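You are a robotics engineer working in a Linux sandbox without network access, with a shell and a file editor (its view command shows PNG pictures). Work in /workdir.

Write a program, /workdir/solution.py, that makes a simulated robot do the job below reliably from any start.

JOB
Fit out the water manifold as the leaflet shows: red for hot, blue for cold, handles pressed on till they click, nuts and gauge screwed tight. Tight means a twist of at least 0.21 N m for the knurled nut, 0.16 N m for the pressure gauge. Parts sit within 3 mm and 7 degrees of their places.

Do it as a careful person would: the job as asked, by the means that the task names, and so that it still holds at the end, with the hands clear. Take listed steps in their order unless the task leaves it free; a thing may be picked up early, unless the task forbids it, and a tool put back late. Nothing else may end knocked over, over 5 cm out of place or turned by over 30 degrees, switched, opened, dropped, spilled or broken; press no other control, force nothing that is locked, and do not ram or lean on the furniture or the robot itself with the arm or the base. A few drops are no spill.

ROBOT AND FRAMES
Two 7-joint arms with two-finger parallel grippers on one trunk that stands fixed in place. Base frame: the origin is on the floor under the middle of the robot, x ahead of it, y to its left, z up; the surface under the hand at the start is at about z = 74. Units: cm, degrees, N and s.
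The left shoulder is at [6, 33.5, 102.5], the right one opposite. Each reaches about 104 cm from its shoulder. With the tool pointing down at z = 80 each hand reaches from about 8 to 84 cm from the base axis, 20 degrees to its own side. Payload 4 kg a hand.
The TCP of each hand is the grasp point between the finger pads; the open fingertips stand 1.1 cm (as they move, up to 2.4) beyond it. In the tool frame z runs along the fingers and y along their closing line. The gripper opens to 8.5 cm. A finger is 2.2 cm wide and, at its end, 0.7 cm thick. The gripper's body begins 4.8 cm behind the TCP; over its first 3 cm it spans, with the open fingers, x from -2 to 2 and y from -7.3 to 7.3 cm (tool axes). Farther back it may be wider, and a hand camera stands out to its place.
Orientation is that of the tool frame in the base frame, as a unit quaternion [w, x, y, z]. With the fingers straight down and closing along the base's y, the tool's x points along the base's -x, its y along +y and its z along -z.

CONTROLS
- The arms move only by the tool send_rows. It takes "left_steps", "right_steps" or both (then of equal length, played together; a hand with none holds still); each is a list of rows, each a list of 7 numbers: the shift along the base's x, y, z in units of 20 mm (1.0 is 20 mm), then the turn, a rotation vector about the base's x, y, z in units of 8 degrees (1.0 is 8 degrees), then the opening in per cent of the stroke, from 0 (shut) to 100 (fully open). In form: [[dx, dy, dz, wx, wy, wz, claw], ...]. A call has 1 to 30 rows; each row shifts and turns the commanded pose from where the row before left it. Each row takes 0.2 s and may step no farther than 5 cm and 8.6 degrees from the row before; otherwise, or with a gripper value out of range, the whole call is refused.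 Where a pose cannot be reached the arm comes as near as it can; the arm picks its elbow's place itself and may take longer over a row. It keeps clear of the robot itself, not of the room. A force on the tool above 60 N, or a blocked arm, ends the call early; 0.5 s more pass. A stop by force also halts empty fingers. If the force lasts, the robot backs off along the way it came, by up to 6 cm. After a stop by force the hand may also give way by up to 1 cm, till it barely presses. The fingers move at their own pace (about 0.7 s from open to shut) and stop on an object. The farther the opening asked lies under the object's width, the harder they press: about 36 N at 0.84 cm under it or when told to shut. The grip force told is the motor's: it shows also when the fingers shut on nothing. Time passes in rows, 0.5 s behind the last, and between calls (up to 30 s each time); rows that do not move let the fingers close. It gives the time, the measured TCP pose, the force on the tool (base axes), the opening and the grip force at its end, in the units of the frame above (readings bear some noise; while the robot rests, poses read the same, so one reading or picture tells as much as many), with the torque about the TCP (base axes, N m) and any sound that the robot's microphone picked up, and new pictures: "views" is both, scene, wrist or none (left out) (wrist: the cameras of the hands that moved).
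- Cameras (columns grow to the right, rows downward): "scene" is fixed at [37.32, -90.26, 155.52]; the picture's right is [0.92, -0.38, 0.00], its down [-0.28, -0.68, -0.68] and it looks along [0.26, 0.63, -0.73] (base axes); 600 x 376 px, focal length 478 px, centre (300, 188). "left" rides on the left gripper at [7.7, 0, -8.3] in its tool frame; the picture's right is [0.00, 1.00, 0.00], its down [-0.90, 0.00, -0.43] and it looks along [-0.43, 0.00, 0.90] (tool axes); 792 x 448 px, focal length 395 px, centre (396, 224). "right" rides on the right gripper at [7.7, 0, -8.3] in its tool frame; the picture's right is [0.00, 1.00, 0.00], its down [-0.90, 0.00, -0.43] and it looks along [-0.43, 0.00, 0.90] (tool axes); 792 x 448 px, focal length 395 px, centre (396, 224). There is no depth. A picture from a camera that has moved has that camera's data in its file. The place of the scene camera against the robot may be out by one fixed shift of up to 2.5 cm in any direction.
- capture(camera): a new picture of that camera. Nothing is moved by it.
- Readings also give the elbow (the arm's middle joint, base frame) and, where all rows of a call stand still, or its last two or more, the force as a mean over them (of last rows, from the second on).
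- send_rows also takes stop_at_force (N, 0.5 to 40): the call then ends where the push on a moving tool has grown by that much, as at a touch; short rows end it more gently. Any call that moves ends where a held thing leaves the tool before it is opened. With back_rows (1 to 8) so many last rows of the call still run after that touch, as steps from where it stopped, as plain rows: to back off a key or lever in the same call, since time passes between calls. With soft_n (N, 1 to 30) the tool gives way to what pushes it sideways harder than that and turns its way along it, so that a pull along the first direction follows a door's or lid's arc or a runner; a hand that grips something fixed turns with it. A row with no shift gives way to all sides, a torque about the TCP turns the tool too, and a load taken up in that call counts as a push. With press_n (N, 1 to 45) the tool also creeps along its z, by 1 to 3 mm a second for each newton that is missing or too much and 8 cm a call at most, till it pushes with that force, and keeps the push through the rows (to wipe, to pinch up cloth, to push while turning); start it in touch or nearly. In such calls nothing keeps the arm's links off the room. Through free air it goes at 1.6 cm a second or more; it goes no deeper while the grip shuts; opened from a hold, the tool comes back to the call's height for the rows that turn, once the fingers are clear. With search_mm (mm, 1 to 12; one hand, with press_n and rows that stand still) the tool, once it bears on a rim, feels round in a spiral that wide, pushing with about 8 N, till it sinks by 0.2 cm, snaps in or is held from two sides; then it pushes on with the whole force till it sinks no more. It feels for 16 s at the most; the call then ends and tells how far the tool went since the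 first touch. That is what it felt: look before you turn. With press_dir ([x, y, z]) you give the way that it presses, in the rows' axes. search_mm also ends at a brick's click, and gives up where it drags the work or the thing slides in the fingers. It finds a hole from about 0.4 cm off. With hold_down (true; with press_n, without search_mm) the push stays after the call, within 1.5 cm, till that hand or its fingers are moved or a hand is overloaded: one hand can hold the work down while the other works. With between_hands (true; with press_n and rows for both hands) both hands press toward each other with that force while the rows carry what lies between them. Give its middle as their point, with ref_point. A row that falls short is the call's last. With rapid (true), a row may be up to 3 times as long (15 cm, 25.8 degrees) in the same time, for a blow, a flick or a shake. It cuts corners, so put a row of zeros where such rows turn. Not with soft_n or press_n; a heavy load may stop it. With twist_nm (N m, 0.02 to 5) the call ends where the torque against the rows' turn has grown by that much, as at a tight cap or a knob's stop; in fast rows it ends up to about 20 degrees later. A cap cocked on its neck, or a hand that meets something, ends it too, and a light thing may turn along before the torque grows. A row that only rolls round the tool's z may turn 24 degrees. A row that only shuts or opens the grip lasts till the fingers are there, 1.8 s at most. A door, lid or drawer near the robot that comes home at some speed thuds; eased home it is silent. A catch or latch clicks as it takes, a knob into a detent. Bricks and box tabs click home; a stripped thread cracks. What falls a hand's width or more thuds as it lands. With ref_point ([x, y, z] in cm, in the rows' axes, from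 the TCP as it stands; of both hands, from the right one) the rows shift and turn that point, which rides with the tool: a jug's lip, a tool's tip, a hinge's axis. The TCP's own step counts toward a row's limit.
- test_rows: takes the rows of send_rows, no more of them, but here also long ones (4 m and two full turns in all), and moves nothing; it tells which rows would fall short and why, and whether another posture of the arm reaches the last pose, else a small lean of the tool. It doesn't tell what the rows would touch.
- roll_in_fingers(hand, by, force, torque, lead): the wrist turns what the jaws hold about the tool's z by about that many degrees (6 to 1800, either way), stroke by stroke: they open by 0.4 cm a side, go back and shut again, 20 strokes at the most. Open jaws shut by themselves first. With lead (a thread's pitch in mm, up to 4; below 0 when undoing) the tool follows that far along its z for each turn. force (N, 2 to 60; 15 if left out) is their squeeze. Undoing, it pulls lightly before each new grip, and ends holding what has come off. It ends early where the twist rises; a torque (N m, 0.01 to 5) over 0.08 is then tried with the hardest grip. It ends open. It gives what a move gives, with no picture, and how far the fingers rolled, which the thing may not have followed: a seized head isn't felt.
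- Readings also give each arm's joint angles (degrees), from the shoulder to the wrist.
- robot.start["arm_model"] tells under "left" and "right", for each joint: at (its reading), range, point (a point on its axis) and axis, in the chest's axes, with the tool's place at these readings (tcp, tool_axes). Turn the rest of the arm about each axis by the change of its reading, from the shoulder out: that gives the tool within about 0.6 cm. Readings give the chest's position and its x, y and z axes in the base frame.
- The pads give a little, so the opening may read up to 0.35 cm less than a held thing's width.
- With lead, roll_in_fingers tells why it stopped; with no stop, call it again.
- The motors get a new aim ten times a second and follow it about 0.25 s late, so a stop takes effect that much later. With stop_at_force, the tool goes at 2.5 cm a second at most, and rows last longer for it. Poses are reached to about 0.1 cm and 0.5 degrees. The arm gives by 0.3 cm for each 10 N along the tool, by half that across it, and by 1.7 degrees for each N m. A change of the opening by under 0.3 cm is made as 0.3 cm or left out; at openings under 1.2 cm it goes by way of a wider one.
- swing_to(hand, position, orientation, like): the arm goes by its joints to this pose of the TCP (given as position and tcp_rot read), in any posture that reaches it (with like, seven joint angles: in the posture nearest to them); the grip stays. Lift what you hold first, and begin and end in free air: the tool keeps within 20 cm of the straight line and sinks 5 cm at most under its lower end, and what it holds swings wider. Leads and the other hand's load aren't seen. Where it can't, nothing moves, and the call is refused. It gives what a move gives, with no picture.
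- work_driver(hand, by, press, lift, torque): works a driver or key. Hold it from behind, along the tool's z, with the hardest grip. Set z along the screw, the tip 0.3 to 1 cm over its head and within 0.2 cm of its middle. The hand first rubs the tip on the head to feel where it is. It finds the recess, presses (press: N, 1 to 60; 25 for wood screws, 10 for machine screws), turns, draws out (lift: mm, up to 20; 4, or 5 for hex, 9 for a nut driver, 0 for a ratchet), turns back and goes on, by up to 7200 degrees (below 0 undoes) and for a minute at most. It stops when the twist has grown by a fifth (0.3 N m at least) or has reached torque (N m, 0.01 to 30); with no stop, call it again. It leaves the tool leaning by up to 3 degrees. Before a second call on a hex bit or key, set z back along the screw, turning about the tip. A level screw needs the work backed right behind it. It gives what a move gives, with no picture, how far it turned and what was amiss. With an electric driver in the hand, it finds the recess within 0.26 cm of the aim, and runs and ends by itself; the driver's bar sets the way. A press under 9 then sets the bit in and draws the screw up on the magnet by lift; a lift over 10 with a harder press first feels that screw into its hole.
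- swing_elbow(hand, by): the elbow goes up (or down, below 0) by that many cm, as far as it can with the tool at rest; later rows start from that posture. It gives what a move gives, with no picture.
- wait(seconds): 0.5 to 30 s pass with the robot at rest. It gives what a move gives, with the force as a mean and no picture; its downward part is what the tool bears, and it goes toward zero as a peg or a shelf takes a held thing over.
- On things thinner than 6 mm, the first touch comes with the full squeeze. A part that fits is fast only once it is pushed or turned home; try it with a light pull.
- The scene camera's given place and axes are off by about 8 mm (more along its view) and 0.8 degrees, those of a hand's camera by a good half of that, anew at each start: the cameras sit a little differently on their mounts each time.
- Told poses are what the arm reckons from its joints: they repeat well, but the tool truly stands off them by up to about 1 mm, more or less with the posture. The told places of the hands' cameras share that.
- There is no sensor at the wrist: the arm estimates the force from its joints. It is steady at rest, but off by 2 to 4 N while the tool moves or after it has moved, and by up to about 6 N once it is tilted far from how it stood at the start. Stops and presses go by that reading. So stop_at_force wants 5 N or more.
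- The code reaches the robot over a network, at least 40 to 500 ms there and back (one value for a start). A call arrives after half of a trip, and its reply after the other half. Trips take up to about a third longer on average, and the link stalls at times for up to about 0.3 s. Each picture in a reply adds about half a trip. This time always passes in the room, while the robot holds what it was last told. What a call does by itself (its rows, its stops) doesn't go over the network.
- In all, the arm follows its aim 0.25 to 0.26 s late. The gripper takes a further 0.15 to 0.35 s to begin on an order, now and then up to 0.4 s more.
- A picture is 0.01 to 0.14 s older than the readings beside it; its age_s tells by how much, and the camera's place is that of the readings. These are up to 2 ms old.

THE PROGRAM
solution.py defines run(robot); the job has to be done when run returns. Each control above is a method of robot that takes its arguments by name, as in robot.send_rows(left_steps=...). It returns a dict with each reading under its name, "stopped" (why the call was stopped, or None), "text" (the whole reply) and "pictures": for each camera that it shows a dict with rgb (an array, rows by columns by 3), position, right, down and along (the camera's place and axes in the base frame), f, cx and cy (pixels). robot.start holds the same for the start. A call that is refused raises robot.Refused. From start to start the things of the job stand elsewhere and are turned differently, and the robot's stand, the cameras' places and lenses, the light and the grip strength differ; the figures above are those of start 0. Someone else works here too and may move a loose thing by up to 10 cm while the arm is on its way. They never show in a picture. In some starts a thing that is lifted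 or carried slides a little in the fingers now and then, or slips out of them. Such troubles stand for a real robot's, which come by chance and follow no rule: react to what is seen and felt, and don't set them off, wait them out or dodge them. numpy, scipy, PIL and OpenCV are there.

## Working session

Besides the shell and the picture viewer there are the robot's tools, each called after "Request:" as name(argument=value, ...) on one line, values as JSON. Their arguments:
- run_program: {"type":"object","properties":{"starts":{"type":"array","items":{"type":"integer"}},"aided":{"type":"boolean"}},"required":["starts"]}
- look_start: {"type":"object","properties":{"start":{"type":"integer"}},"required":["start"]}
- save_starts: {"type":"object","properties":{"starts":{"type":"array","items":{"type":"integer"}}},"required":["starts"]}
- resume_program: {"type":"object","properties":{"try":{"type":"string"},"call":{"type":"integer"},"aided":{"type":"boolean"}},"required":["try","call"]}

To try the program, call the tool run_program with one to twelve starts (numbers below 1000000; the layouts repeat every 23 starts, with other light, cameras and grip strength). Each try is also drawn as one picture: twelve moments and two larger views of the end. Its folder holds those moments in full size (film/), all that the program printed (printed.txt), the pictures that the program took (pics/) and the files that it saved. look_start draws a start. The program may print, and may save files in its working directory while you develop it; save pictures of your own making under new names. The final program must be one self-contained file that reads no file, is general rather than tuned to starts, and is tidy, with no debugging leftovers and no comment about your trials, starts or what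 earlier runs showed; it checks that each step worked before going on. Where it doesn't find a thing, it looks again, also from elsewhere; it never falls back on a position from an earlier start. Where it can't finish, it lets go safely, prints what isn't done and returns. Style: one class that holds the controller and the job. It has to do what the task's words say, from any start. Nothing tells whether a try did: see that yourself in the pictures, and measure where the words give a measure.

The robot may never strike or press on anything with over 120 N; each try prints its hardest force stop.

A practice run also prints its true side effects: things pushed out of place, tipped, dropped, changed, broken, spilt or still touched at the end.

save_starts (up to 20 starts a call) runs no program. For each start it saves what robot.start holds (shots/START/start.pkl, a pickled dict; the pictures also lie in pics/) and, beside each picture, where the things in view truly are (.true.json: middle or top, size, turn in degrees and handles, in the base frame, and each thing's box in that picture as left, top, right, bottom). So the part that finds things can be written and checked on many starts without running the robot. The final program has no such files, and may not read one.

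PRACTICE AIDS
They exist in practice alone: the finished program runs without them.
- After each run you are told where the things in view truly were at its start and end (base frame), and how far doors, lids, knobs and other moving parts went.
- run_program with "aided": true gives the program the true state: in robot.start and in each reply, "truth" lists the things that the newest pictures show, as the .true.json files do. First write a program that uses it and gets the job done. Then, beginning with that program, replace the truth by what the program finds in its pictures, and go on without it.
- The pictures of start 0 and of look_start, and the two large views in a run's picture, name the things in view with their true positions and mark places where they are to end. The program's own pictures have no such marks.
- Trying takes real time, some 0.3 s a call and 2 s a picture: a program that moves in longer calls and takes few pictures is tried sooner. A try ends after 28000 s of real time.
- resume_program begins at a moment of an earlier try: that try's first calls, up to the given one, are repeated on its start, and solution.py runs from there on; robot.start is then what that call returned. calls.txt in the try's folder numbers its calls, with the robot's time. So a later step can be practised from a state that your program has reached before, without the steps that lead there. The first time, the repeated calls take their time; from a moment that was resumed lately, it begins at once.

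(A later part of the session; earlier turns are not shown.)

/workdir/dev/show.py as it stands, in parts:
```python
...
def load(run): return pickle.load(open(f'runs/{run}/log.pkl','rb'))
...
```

View /workdir/tmp/v.png

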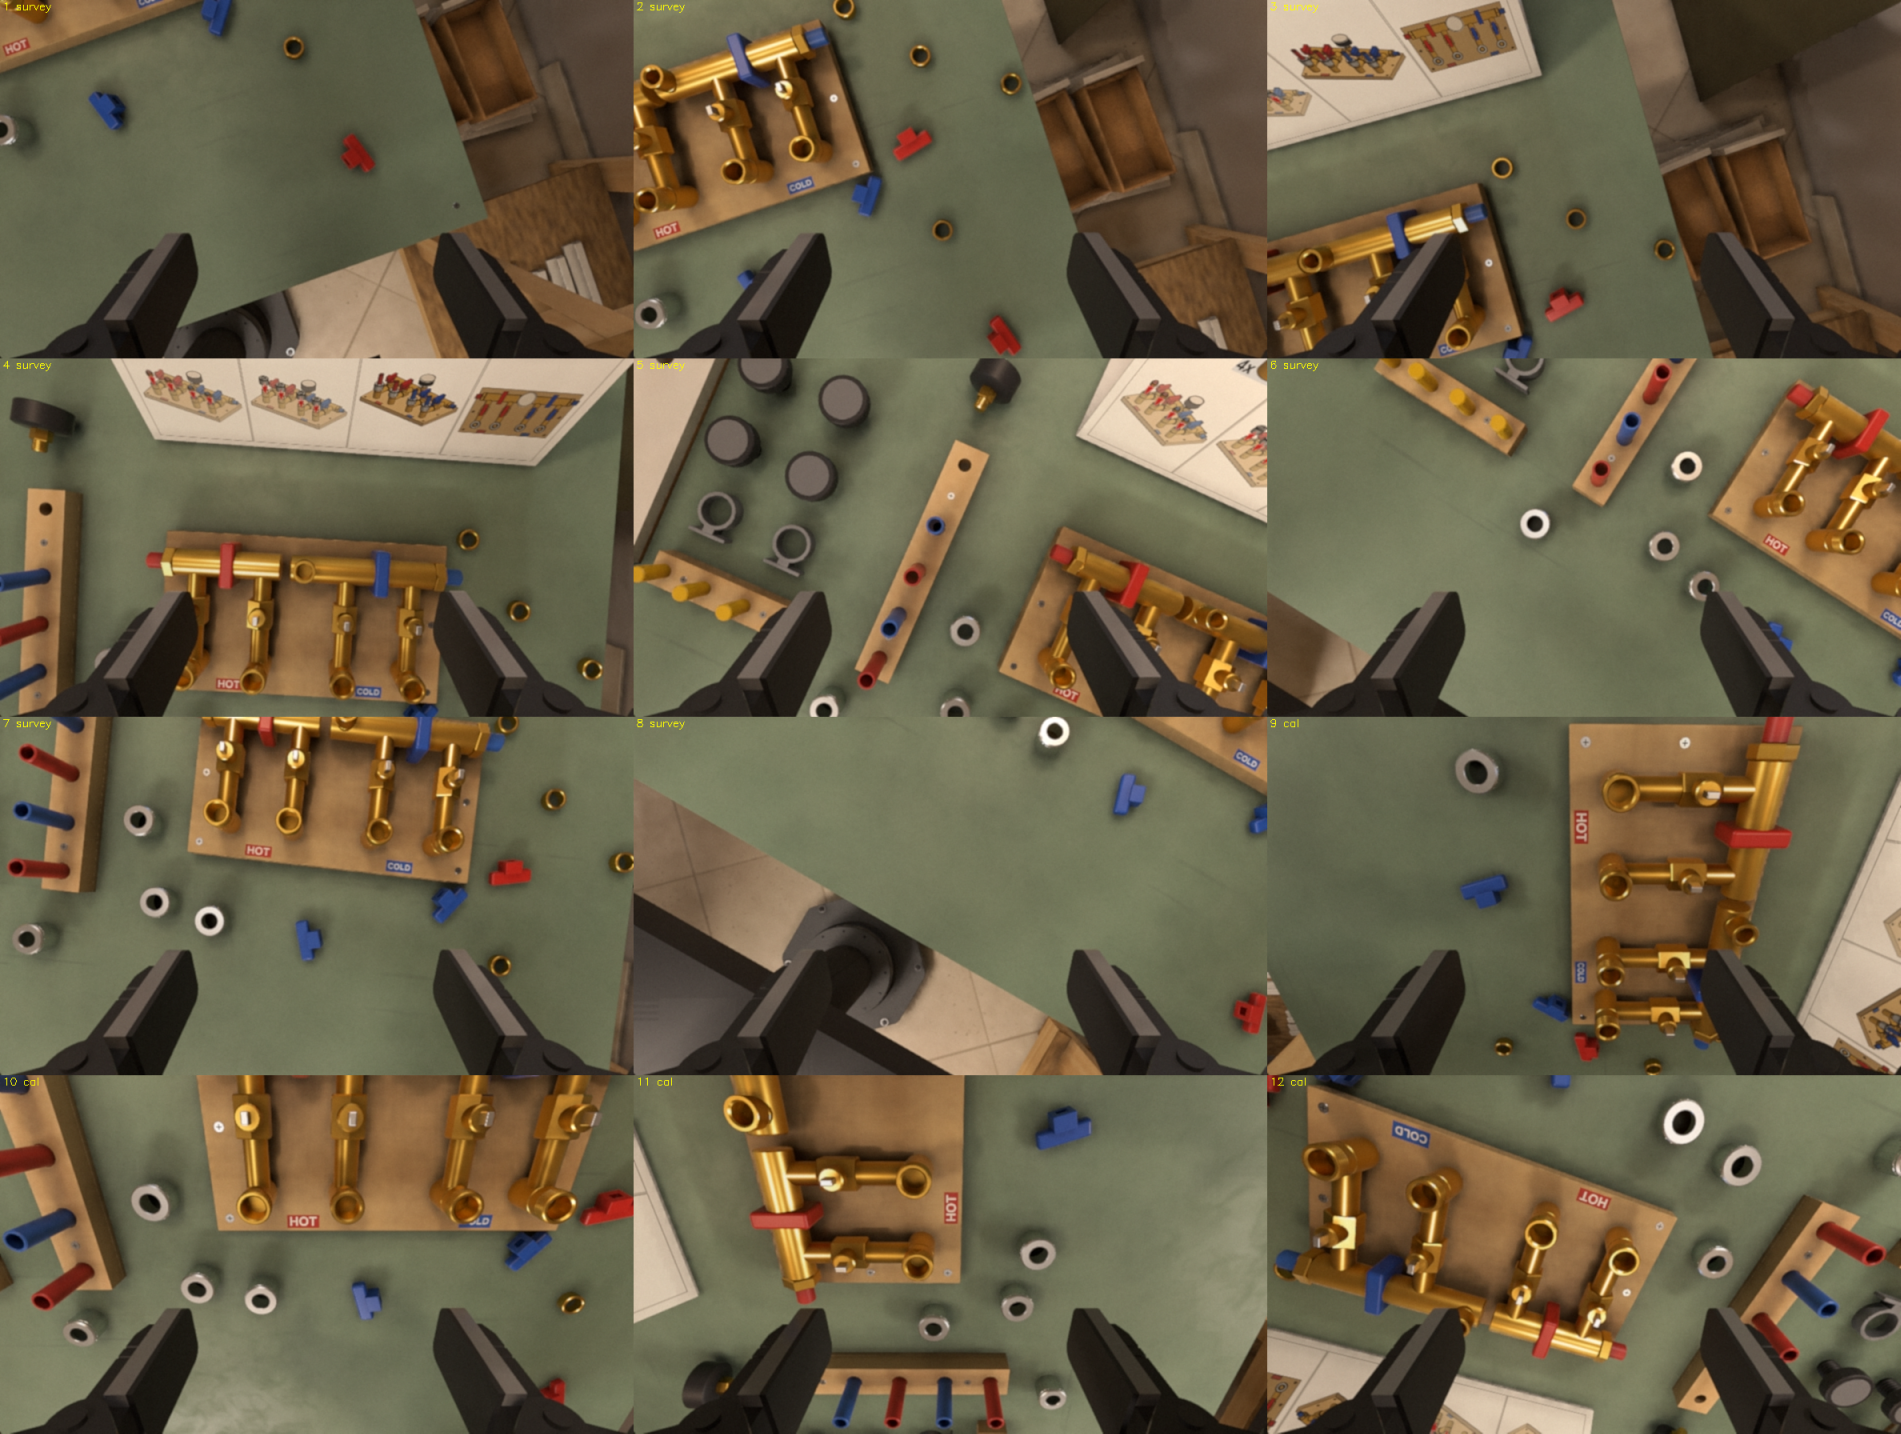

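```bash
cd /workdir; ls; ls dev runs; cat dev/base.py dev/base2.py; cat dev/show.py
```

```text
dev
pics
runs
shots
solution.py
start0
tmp
dev:
base.py
base2.py
e1.py
e2.py
e3.py
e4.py
e5.py
e6.py
e7.py
edgefit.py
show.py

runs:
003_start0
004_start0
005_start0
006_start0
007_start0
008_start23
009_start23
010_start1
010_start14
010_start21
010_start8
import numpy as np, cv2, pickle, time
from scipy.spatial.transform import Rotation as Rot

def rz(a): return Rot.from_euler('z',a,degrees=True).as_matrix()
def ry(a): return Rot.from_euler('y',a,degrees=True).as_matrix()
def rx(a): return Rot.from_euler('x',a,degrees=True).as_matrix()
DOWN=np.diag([-1.,1,-1])
def tool(yaw=0,pitch=0):
    # pitch>0: fingers point forward (away from the camera side)
    return rz(yaw)@ry(-pitch)@DOWN
class B:
    def __init__(s,robot):
        s.r=robot; s.last=robot.start; s.grip={'left':100,'right':100}; s.n=0; s.log=[]
    def pose(s,h):
        q=s.last[h+'_tcp_rot']
        return np.array(s.last[h+'_position'],float),Rot.from_quat([q[1],q[2],q[3],q[0]]).as_matrix()
    def rows(s,h,p,R,g,step=4.5,turn=8):
        p0,R0=s.pose(h)
        d=np.array(p,float)-p0; w=Rot.from_matrix(R@R0.T).as_rotvec(degrees=True)
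        n=max(1,int(np.ceil(max(np.linalg.norm(d)/step,np.linalg.norm(w)/turn))))
        return [[*(d/n/2).tolist(),*(w/n/8).tolist(),float(g)]]*n
    def move(s,h,p,R=None,g=None,step=4.5,turn=8,**kw):
        if R is None: R=s.pose(h)[1]
        if g is not None: s.grip[h]=g
        rows=s.rows(h,p,R,s.grip[h],step,turn)
        while rows:
            s.last=s.r.send_rows(**{h+'_steps':rows[:30]},**kw); rows=rows[30:]
            if s.last['stopped']: print('STOP',s.last['stopped']); break
        pp,RR=s.pose(h)
        print('move',h,np.round(p,2),'err',np.round(pp-p,2),np.round(Rot.from_matrix(RR@R.T).as_rotvec(degrees=True),2),'t',s.last['time'],'F',s.last[h+'_force'],'w',s.last[h+'_grip_width'],'J',s.last[h+'_joint angles'])
        return s.last
    def setgrip(s,h,g,n=1):
        s.grip[h]=g
        s.last=s.r.send_rows(**{h+'_steps':[[0,0,0,0,0,0,float(g)]]*n})
        print('grip',g,'w',s.last[h+'_grip_width'],s.last[h+'_finger_force'],'t',s.last['time'])
    def snap(s,h,name=''):
        r=s.r.capture(camera=h); 
        pic=dict(r['pictures'][h]); 
        if h+'_position' in r: s.last=r
        if h!='scene': pic['tcp'],pic['R']=s.pose(h); pic['w']=s.last[h+'_grip_width']
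        pic['name']=name; pic['hand']=h; pic['truth']=r.get('truth')
        s.log.append(pic); return pic
    def save(s): pickle.dump(s.log,open('log.pkl','wb'))
M=np.array([62.32,-28.55,74.0])
def tip(w): return np.interp(w,[0,2.5,4,5.1,6.5,7.5,8.5],[2.4,2.35,2.22,2.05,1.75,1.47,1.1])
def tr(b,name,near,cam='right'):
    r=b.r.capture(camera=cam)
    c=[t for t in r['truth'] if name in t['name']]
    if not c: print('TRUTH none'); return None
    t=min(c,key=lambda t:np.linalg.norm(np.array(t['centre'][:2])-near[:2])); print('TRUTH',t['name'],t['centre'],t['size'],t['yaw'],t['tilt']); return t
def rd(b,h='right'):
    l=b.last; print('   ',l['time'],l[h+'_position'],'F',l[h+'_force'],'T',l[h+'_ft_torque'],'w',l[h+'_grip_width'],l[h+'_finger_force'],'|',(l['stopped'] or '')[:150],[ (k,v) for k,v in l.items() if not k.startswith(('left_','right_','chest','right joints','stopped')) and k not in('stopped','text','time','pictures','truth')])
def go(b,p,yaw,pitch=0,g=None,step=4.5,h='right',**kw):
    if g is not None: b.grip[h]=g
    p0,R0=b.pose(h); y0,t0=b.yp
    n=int(np.ceil(max(1e-3,np.linalg.norm(np.array(p)-p0)/step,np.hypot(yaw-y0,pitch-t0)/7.5))); rows=[]; Rp=R0
    for k in range(1,n+1):
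        R=tool(y0+(yaw-y0)*k/n,t0+(pitch-t0)*k/n)
        rows.append([*((np.array(p)-p0)/n/2).tolist(),*(Rot.from_matrix(R@Rp.T).as_rotvec(degrees=True)/8).tolist(),float(b.grip[h])]); Rp=R
    while rows:
        b.last=b.r.send_rows(**{h+'_steps':rows[:30]},**kw); rows=rows[30:]
        if b.last['stopped']: break
    b.yp=(yaw,pitch); pp,RR=b.pose(h)
    e=np.linalg.norm(pp-p); er=Rot.from_matrix(RR@tool(yaw,pitch).T).magnitude()*57.3
    if e>0.25 or er>1 or kw: print('go',np.round(p,2),yaw,pitch,'err',np.round(pp-p,2),round(er,1),b.last[h+'_joint angles']); rd(b)
def still(b,n=3,h='right',**kw):
    b.last=b.r.send_rows(**{h+'_steps':[[0,0,0,0,0,0,float(b.grip[h])]]*n},**kw); print('still',kw); rd(b)
def watch(b,target,az=-35,dist=22,el=15):
    # left camera looks at target
    pit=90-el-25.4; R=tool(az,pit); al=R@np.array([-0.43,0,0.903]); cam=np.array(target)-dist*al; p=cam-R@np.array([7.7,0,-8.3])
    b.move('left',p+[0,0,12],R); b.move('left',p,R)
def sync(b):
    p,R=b.pose('right'); y=np.degrees(np.arctan2(-R[0,1],R[1,1]))%360; f=rz(y)@[1,0,0]
    b.yp=(y,np.degrees(np.arctan2(R[:,2]@f,-R[2,2]))); b.grip['right']=0 if b.last['right_finger_force']>5 else b.last['right_grip_width']/0.0852
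import sys,pickle,cv2,numpy as np
def load(run): return pickle.load(open(f'runs/{run}/log.pkl','rb'))
def mont(ims,cols,out='tmp/v.png',scale=1):
    h=max(i.shape[0] for i in ims); w=max(i.shape[1] for i in ims)
    ims=[cv2.copyMakeBorder(i,0,h-i.shape[0],0,w-i.shape[1],0) for i in ims]
    while len(ims)%cols: ims.append(np.zeros_like(ims[0]))
    m=np.vstack([np.hstack(ims[i:i+cols]) for i in range(0,len(ims),cols)])
    if scale!=1: m=cv2.resize(m,None,fx=scale,fy=scale,interpolation=cv2.INTER_CUBIC if scale>1 else cv2.INTER_AREA)
    cv2.imwrite(out,m)
if __name__=='__main__':
    L=load(sys.argv[1]); idx=eval(sys.argv[2]); cols=int(sys.argv[3]); sc=float(sys.argv[4]) if len(sys.argv)>4 else 1
    crop=eval(sys.argv[5]) if len(sys.argv)>5 else None
    ims=[]
    for i in idx:
        im=L[i]['rgb'][:,:,::-1].copy()
        if crop: im=im[crop[1]:crop[3],crop[0]:crop[2]].copy()
        cv2.putText(im,str(i)+' '+L[i].get('name',''),(3,12),0,0.45,(0,255,255),1); ims.append(im)
    mont(ims,cols,scale=sc)
```

```bash
cd /workdir; cat dev/edgefit.py; cat dev/e7.py
```

```text
import sys; sys.path.insert(0,'dev')
from show import *
from scipy.optimize import least_squares
from scipy.spatial.transform import Rotation as Rot
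def campose(p,c,d=None):
    A=np.stack([p['right'],p['down'],p['along']],1); pos=p['position']+A@c[:3]; A=A@Rot.from_rotvec(c[3:6]).as_matrix()
    if d is not None: pos=pos+d[:3]; A=Rot.from_rotvec(d[3:]).as_matrix()@A
    return pos,A
def proj(p,P,c,d=None):
    pos,A=campose(p,c,d); q=(P-pos)@A; xy=q[...,:2]/q[...,2:]
    if len(c)>6: xy=xy*(1+c[6]+c[7]*(xy**2).sum(-1,keepdims=True))
    return np.array([p['cx'],p['cy']])+p['f']*xy
def seg(a,b,n):
    t=(np.arange(n)[:,None]+0.5)/n*0.8+0.1; a,b=np.array(a),np.array(b); return a+t*(b-a),np.tile(b-a,(n,1))
def rect(x0,x1,y0,y1,z,n,m):
    return [seg((x0,y0,z),(x1,y0,z),n),seg((x1,y0,z),(x1,y1,z),m),seg((x1,y1,z),(x0,y1,z),n),seg((x0,y1,z),(x0,y0,z),m)]
def circ(x,y,z,r,n=24):
    a=np.arange(n)/n*2*np.pi; return [(np.stack([x+r*np.cos(a),y+r*np.sin(a),z+0*a],1),np.stack([-np.sin(a),np.cos(a),0*a],1))]
P0=dict(bx0=-3.5,bx1=13.5,by=15,bz=1.8,lx0=-3.2,lx1=-2.0,ly0=6.1,ly1=8.9,oy1=4.2,oy2=10.8,oz=6.3,orr=1.2,ori=0.88,sx=5.85,sz=6.85,sl=0.4,sw=0.25,gx=10.5,gy=0,gz=6.3,gr=1.03,gri=0.68)
def model(m):
    F=[];g=[]
    def add(l,k):
        for x in l: F.append(x); g.extend([k]*len(x[0]))
    add(rect(m['bx0'],m['bx1'],-m['by'],m['by'],m['bz'],20,30),0)
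    add(rect(m['lx0'],m['lx1'],m['ly0'],m['ly1'],m['bz'],4,8),1); add(rect(m['lx0'],m['lx1'],-m['ly1'],-m['ly0'],m['bz'],4,8),1)
    for y in (-m['oy2'],-m['oy1'],m['oy1'],m['oy2']):
        add(circ(0,y,m['oz'],m['orr']),2); add(circ(0,y,m['oz'],m['ori']),3)
        add(rect(m['sx']-m['sl'],m['sx']+m['sl'],y-m['sw'],y+m['sw'],m['sz'],4,3),4)
    add(circ(m['gx'],m['gy'],m['gz'],m['gr']),5); add(circ(m['gx'],m['gy'],m['gz'],m['gri']),6)
    return np.vstack([f[0] for f in F]),np.vstack([f[1] for f in F]),np.array(g)
def world(P,w): return P@Rot.from_euler('z',w[2]).as_matrix().T+[w[0],w[1],74]
def targets(p,uv,n,reach):
    if 'flt' not in p: p['flt']=cv2.GaussianBlur(np.log(p['rgb'].astype('f4')+25),(0,0),0.7)
    t=np.arange(-reach-1,reach+1.01,0.25); pts=(uv[:,None]+t[None,:,None]*n[:,None]).astype('f4')
    pr=cv2.remap(p['flt'],pts[...,0],pts[...,1],cv2.INTER_CUBIC)
    d=pr[:,4:]-pr[:,:-4]; lum=d.mean(-1,keepdims=True); gm=np.sqrt((9*(d-lum)**2).sum(-1)+lum[...,0]**2); t=t[2:-2]
    k=(gm*np.exp(-0.5*(t/reach)**2)).argmax(1); ok=(k>1)&(k<len(t)-2); i=np.arange(len(k))
    k=np.clip(k,2,len(t)-3)
    for _ in range(2): k=np.clip(k+np.where(gm[i,k+1]>gm[i,k],1,np.where(gm[i,k-1]>gm[i,k],-1,0)),2,len(t)-3)
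    a,b,c=gm[i,k-2],gm[i,k],gm[i,k+2]; off=t[k]+0.25*np.clip((a-c)/(a-2*b+c-1e-9),-2,2)
    ok&=(b>0.04)&(uv[:,0]>8)&(uv[:,0]<784)&(uv[:,1]>8)&(uv[:,1]<440)&~((uv[:,1]>292)&(np.abs(uv[:,0]-396)>125))
    return uv+off[:,None]*n,ok
if __name__=='__main__':
    L=load('004_start0')[9:]+[load('003_start0')[i] for i in (1,2,3,8,9)]
    keys=list(P0); nv=len(L)
    x=np.r_[[0.29,0.01,-0.27,0.0045,0.0054,-0.0042,0,0],[62.32,-28.55,0],[P0[k] for k in keys],np.zeros(6*nv)]
    def unpack(x): return x[:8],x[8:11],dict(zip(keys,x[11:11+len(keys)])),x[11+len(keys):].reshape(-1,6)
    for it,reach in enumerate((10,8,5,2.5,2,2,1.5,1.5)):
        c,w,m,D=unpack(x); P,T,g=model(m); tg=[]
        for p,d in zip(L,D):
            uv=proj(p,world(P,w),c,d); t=proj(p,world(P+0.01*T,w),c,d)-uv; n=t[:,::-1]*[1,-1]; n/=np.linalg.norm(n,axis=1,keepdims=True)
            q,ok=targets(p,uv,n,reach)
            if it<3: ok&=g<2
            tg.append((q[ok],n[ok],ok))
        x0=x.copy()
        def res(x):
            c,w,m,D=unpack(x); W=world(model(m)[0],w)
            r=[((proj(p,W[ok],c,d)-q)*n).sum(1) for p,d,(q,n,ok) in zip(L,D,tg)]
            r=np.concatenate(r); s=0.5 if it>3 else 1.5; r=np.sign(r)*s*np.sqrt(np.log1p((r/s)**2))
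            return np.r_[r,(D[:,:3]/0.05).ravel(),(D[:,3:]/0.001).ravel(),(x-x0)[11:11+len(keys)]/0.3]
        x=least_squares(res,x,max_nfev=8,x_scale='jac').x
        print(it,np.std(res(x)))
    c,w,m,D=unpack(x); np.set_printoptions(suppress=True,precision=3,linewidth=150)
    print(c*[1,1,1,57.3,57.3,57.3,1,1],w*[1,1,57.3]); print({k:round(float(v),3) for k,v in m.items()}); print(D*[1,1,1,57.3,57.3,57.3])
    pickle.dump((c,w,m,D),open('tmp/fit0.pkl','wb'))
def run(robot):
    b=B(robot); h='right'; b.yp=(0,0)
    p=dict(robot.start['pictures']['right']); p['tcp'],p['R']=b.pose(h); p['name']='start'; p['w']=8.5; b.log.append(p)
    try:
        b.move('left',[36,52,110],tool(20,0))
        def cam(r,az,z,yaw,pitch):
            c=np.array([6,-33.5,z])+rz(az)@[r,0,0]
            go(b,c-tool(yaw,pitch)@[7.7,0,-8.26],yaw,pitch); b.snap(h,'survey')
        go(b,[45,-40,106],160)
        for r,az in ((38,-20),(58,-18),(76,-16),(76,3),(76,24),(58,32),(56,6),(36,30)):
            cam(r,az,110,180+az,-25)
        lay=robot.start['pictures']['right']
        M=np.array([60,-22,0])
        for yaw,off in ((270,0),(180,2),(90,0),(20,0)):
            go(b,M+[5+off,0,94],yaw); b.snap(h,'cal')
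    finally: b.save()
```

View /workdir/start0/pics/000_scene.png

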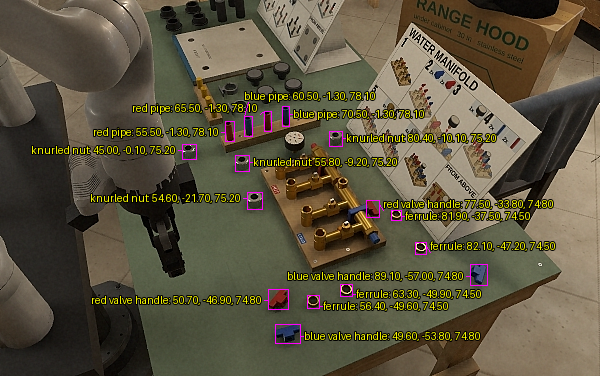

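```bash
cd /workdir; python3 dev/show.py 010_start14 "[1,2,3,4,5,6,7,8]" 2 1; cat shots/14/*scene*.true.json | head -c 1500; ls shots/14 shots/14/*
```

```text
shots/14/start.pkl

shots/14:
pics
start.pkl

shots/14/pics:
000_left.json
000_left.png
000_left.true.json
000_right.json
000_right.png
000_right.true.json
000_scene.json
000_scene.png
000_scene.true.jsoncat: 'shots/14/*scene*.true.json': No such file or directory
```

View /workdir/tmp/v.png

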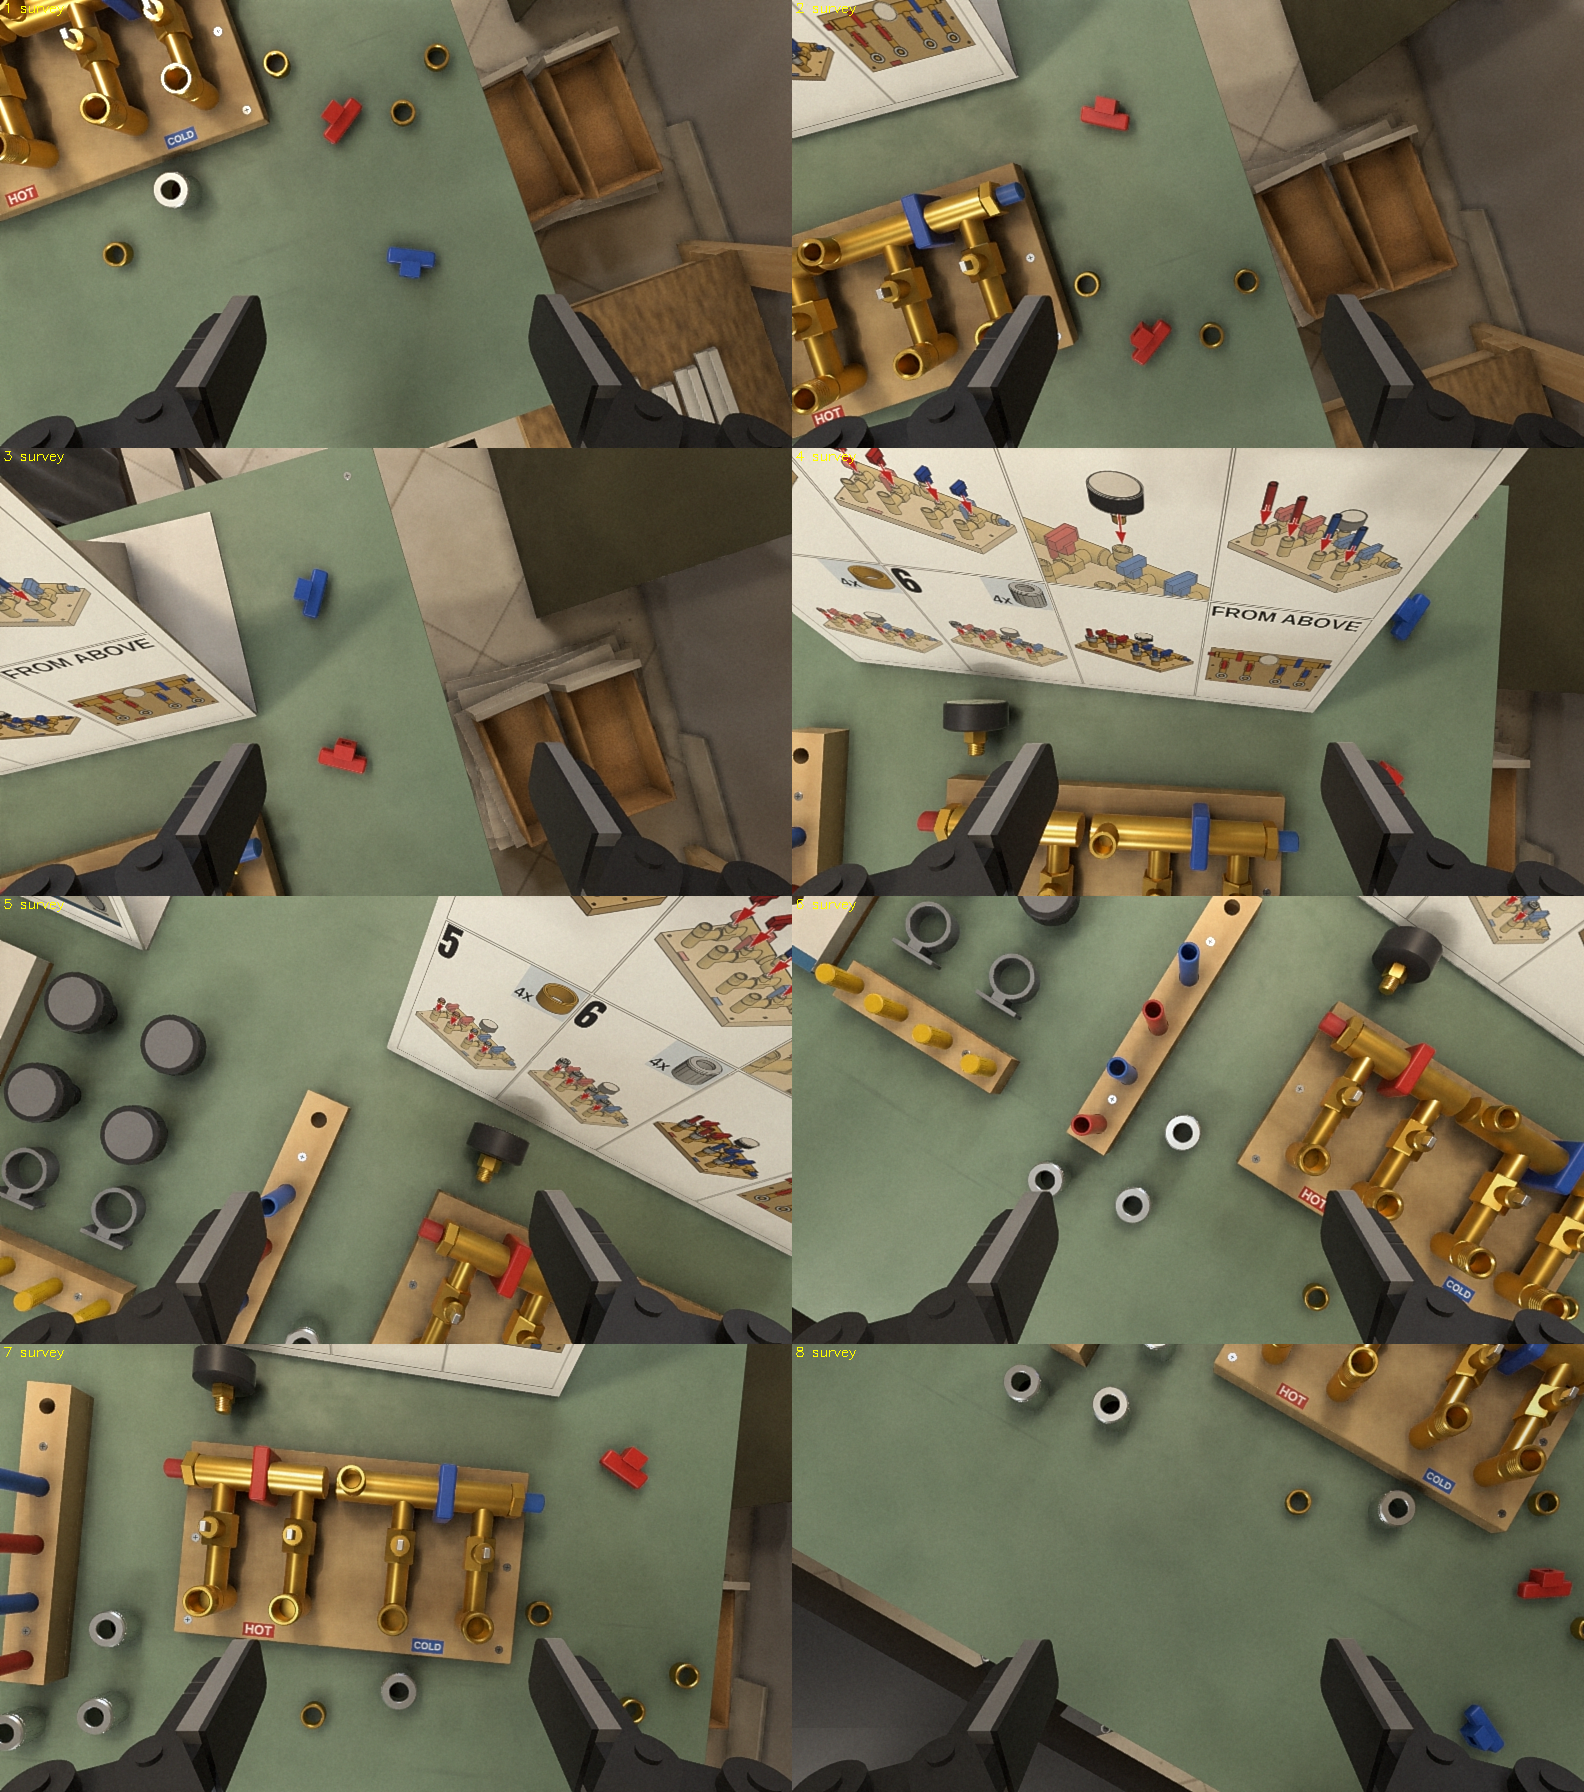

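```bash
cd /workdir; python3 -c "
import pickle,numpy as np
for s in range(23):
    d=pickle.load(open(f'shots/{s}/start.pkl','rb'))
    print(s,'R',np.round(d['right_position']),np.round(d['right_joint angles']),'L',np.round(d['left_position']),np.round(d['left_joint angles']),np.round(d['right_tcp_rot'],2),np.round(d['left_tcp_rot'],2))
print(d.keys()); print(d['arm_model']['right'])
"; cat shots/14/pics/000_scene.true.json | head -c 900; cat runs/010_start21/printed.txt | head -30
```

```text
0 R [ 35. -48. 103.] [  -2.    3.   28.  106.   -2.   71. -150.] L [ 51.  48. 104.] [   3.   25.   33.   79.  -14.   80. -150.] [0. 0. 1. 0.] [0. 0. 1. 0.]
1 R [ 43. -42. 111.] [  34.   14.   62.   85.  -12.   88. -153.] L [ 54.   4. 106.] [ 18.  39. -31.  53.  19.  92. 138.] [0. 0. 1. 0.] [ 0. -0.  1. -0.]
2 R [ 46. -42. 107.] [  28.   19.   57.   87.  -16.   83. -150.] L [ 37.  -3. 101.] [ 47.  25.  -3.  80.   1.  75. 130.] [0. 0. 1. 0.] [0. 0. 1. 0.]
3 R [ 45. -38. 111.] [  40.   17.   65.   83.  -15.   89. -156.] L [ 49.  54. 103.] [  -3.   26.   36.   80.  -15.   79. -140.] [0. 0. 1. 0.] [0. 0. 1. 0.]
4 R [ 47. -47. 106.] [  16.   21.   52.   84.  -17.   82. -144.] L [ 54.   8. 103.] [ 14.  35. -27.  63.  15.  85. 142.] [0. 0. 1. 0.] [0. 0. 1. 0.]
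5 R [ 53. -50. 103.] [   7.   31.   48.   76.  -23.   83. -141.] L [ 54.   5. 109.] [ 23.  36. -17.  49.  10.  96. 144.] [0. 0. 1. 0.] [0. 0. 1. 0.]
6 R [ 48. -40. 104.] [  34.   26.   67.   88.  -24.   82. -145.] L [ 53.  12. 103.] [  6.  32. -32.  70.  16.  82. 144.] [0. 0. 1. 0.] [0. 0. 1. 0.]
7 R [ 48. -26. 109.] [-33.  30. -72.  80.  29.  90. 144.] L [ 44.  15. 111.] [  7.  16. -25.  79.   7.  87. 148.] [0. 0. 1. 0.] [0. 0. 1. 0.]
8 R [ 49. -47. 108.] [  22.   27.   65.   78.  -25.   90. -139.] L [ 54.  -1. 110.] [ 33.  43.  -7.  34.   4. 103. 143.] [ 0.  0.  1. -0.] [ 0.  0.  1. -0.]
9 R [ 39. -24. 111.] [125. -26.  80.  92.  26.  93. 135.] L [ 45.  11. 108.] [ 13.  21. -26.  78.   9.  84. 142.] [0. 0. 1. 0.] [0. 0. 1. 0.]
10 R [ 44. -40. 111.] [  38.   15.   64.   84.  -13.   89. -155.] L [ 45.   7. 110.] [ 22.  24. -19.  67.   8.  90. 140.] [0. 0. 1. 0.] [0. 0. 1. 0.]
11 R [ 42. -35. 111.] [115. -36.  75.  90.  35.  98. 143.] L [ 54.   2. 106.] [ 25.  39. -19.  50.  12.  93. 141.] [0. 0. 1. 0.] [0. 0. 1. 0.]
12 R [ 49. -55. 103.] [  -1.   27.   42.   80.  -18.   80. -137.] L [ 51.  48. 102.] [   9.   28.   45.   82.  -20.   78. -143.] [0. 0. 1. 0.] [0. 0. 1. 0.]
13 R [ 45. -30. 102.] [-45.  40. -88.  94.  40.  86. 135.] L [ 48.  55. 102.] [  -6.   26.   34.   82.  -15.   77. -139.] [ 0.  0.  1. -0.] [0. 0. 1. 0.]
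14 R [ 50. -53. 103.] [   1.   28.   42.   79.  -19.   80. -139.] L [ 50.  51. 105.] [  -2.   24.   32.   77.  -13.   82. -147.] [ 0.  0.  1. -0.] [0. 0. 1. 0.]
15 R [ 41. -35. 110.] [114. -36.  76.  92.  35.  96. 142.] L [ 53.  10. 100.] [  9.  35. -31.  71.  18.  79. 141.] [0. 0. 1. 0.] [-0. -0.  1.  0.]
16 R [ 45. -41. 105.] [  35.   18.   63.   93.  -17.   79. -149.] L [ 46.   6. 111.] [ 10.  28. -44.  65.  20.  93. 131.] [ 0. -0.  1.  0.] [ 0. -0.  1.  0.]
17 R [ 45. -43. 104.] [  33.   23.   69.   92.  -22.   80. -141.] L [ 45.   8. 105.] [ 19.  23. -20.  78.   8.  81. 141.] [0. 0. 1. 0.] [0. 0. 1. 0.]
18 R [ 47. -27. 108.] [-38.  35. -82.  82.  35.  92. 138.] L [ 45.  11. 108.] [ 13.  20. -24.  79.   8.  83. 144.] [0. 0. 1. 0.] [0. 0. 1. 0.]
19 R [ 50. -43. 102.] [  25.   27.   58.   88.  -23.   78. -145.] L [ 54.  -2. 106.] [ 33.  43. -10.  40.   7.  97. 141.] [0. 0. 1. 0.] [0. 0. 1. 0.]
20 R [ 44. -32. 110.] [-50.  30. -86.  85.  30.  92. 146.] L [ 54.   6. 111.] [ 23.  36. -15.  47.   8.  98. 146.] [0. 0. 1. 0.] [0. 0. 1. 0.]
21 R [ 39. -24. 111.] [125. -26.  80.  92.  26.  92. 135.] L [ 45.   9. 108.] [ 17.  22. -22.  74.   8.  86. 142.] [ 0. -0.  1.  0.] [0. 0. 1. 0.]
22 R [ 50. -43. 101.] [  22.   27.   54.   90.  -22.   75. -146.] L [ 54.   3. 106.] [ 25.  39. -18.  49.  11.  93. 142.] [ 0.  0.  1. -0.] [0. 0. 1. 0.]
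dict_keys(['stopped', 'text', 'time', 'left_position', 'left_tcp_rot', 'left_force', 'left_ft_torque', 'left_grip_width', 'left_finger_force', 'left_joint angles', 'left_elbow', 'right_position', 'right_tcp_rot', 'right_force', 'right_ft_torque', 'right_grip_width', 'right_finger_force', 'right_joint angles', 'right_elbow', 'chest position', 'chest axes', 'pictures', 'arm_model'])
{'at': [22.09, 26.59, 53.81, 89.5, -21.93, 75.06, -145.53], 'range': [[-175.0, 175.0], [-126.0, 126.0], [-175.0, 175.0], [2.0, 145.0], [-175.0, 175.0], [-117.0, 117.0], [-175.0, 175.0]], 'point': [[6.0, -33.0, -12.84], [6.2, -33.5, 0.0], [15.17, -30.55, 18.81], [24.18, -26.48, 37.4], [41.06, -37.38, 31.82], [49.51, -43.16, 29.11], [49.54, -43.17, 12.36]], 'axis': [[0.0, 0.0, 1.0], [-0.3761, 0.9266, 0.0], [-0.4147, -0.1683, -0.8943], [0.4466, 0.8186, -0.3612], [-0.7964, 0.5477, 0.2564], [0.5666, 0.824, -0.0002], [-0.0011, 0.001, 1.0]], 'slides': [False, False, False, False, False, False, False], 'tcp': [49.55, -43.18, -1.84], 'tool_axes': [[-1.0, 0.0008, -0.0011], [0.0008, 1.0, -0.001], [0.0011, -0.001, -1.0]]}
{"time_s": 0.0, "things": [{"name": "red pipe", "centre": [50.5, 3.7, 78.1], "size": [1.6, 1.6, 7.0], "yaw": -90.0, "tilt": 0, "foot_top_z": [74.6, 81.6], "box": [287, 203, 294, 214]}, {"name": "ferrule", "centre": [58.6, -41.0, 74.5], "size": [2.1, 2.2, 1.0], "yaw": -17.0, "tilt": 0, "foot_top_z": [74.0, 75.0], "box": [446, 176, 455, 184]}, {"name": "red pipe", "centre": [60.5, 3.7, 78.1], "size": [1.6, 1.6, 7.0], "yaw": -90.0, "tilt": 0, "foot_top_z": [74.6, 81.6], "box": [286, 167, 293, 180]}, {"name": "ferrule", "centre": [54.3, -54.8, 74.5], "size": [2.1, 2.2, 1.0], "yaw": -40.0, "tilt": 0, "foot_top_z": [74.0, 75.0], "box": [498, 189, 507, 197]}, {"name": "blue pipe", "centre": [65.5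, 3.7, 78.1], "size": [1.6, 1.6, 7.0], "yaw": -90.0, "tilt": 0, "foot_top_z": [74.6, 81.6], "box": [286, 150, 292, 163]}, {"name": "ferrule", "centre": [50.6, -50.2, 74.5], "size": [2.1, 2.2, 1.0], "yawmove left [ 36  52 110] err [-0.01  0.03 -0.03] [-0.41 -0.31  0.04] t 4.2 F [0.6, -1.6, 0.0] w 8.51 J [-88.0, 16.4, -71.7, 89.0, 15.2, 85.6, 175.8]
go [ 45 -40 106] 160 0 err [-3.48  9.37  3.15] 94.7 [136.8, -58.3, 54.6, 93.0, 51.6, 117.7, 175.4]
    6.8 [41.52, -30.63, 109.15] F [-0.9, 0.7, 0.3] T [-0.11, -0.21, 0.21] w 8.51 0.0 |  [('right hand out of reach, approached as far as the arm can', 'row 10 (row 10: joint 6, 7 at its end (1 is at the shoulder); short by 0.9 cm and 7.0 degrees)')]
Traceback (most recent call last):
  File "solution.py", line 85, in run
    cam(r,az,110,180+az,-25)
    ~~~^^^^^^^^^^^^^^^^^^^^^
  File "solution.py", line 82, in cam
    go(b,c-tool(yaw,pitch)@[7.7,0,-8.26],yaw,pitch); b.snap(h,'survey')
    ~~^^^^^^^^^^^^^^^^^^^^^^^^^^^^^^^^^^^^^^^^^^^^^
  File "solution.py", line 61, in go
    b.last=b.r.send_rows(**{h+'_steps':rows[:30]},**kw); rows=rows[30:]
           ~~~~~~~~~~~~~^^^^^^^^^^^^^^^^^^^^^^^^^^^^^^^
Refused: row 1 steps farther than a row can; nothing moved
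```

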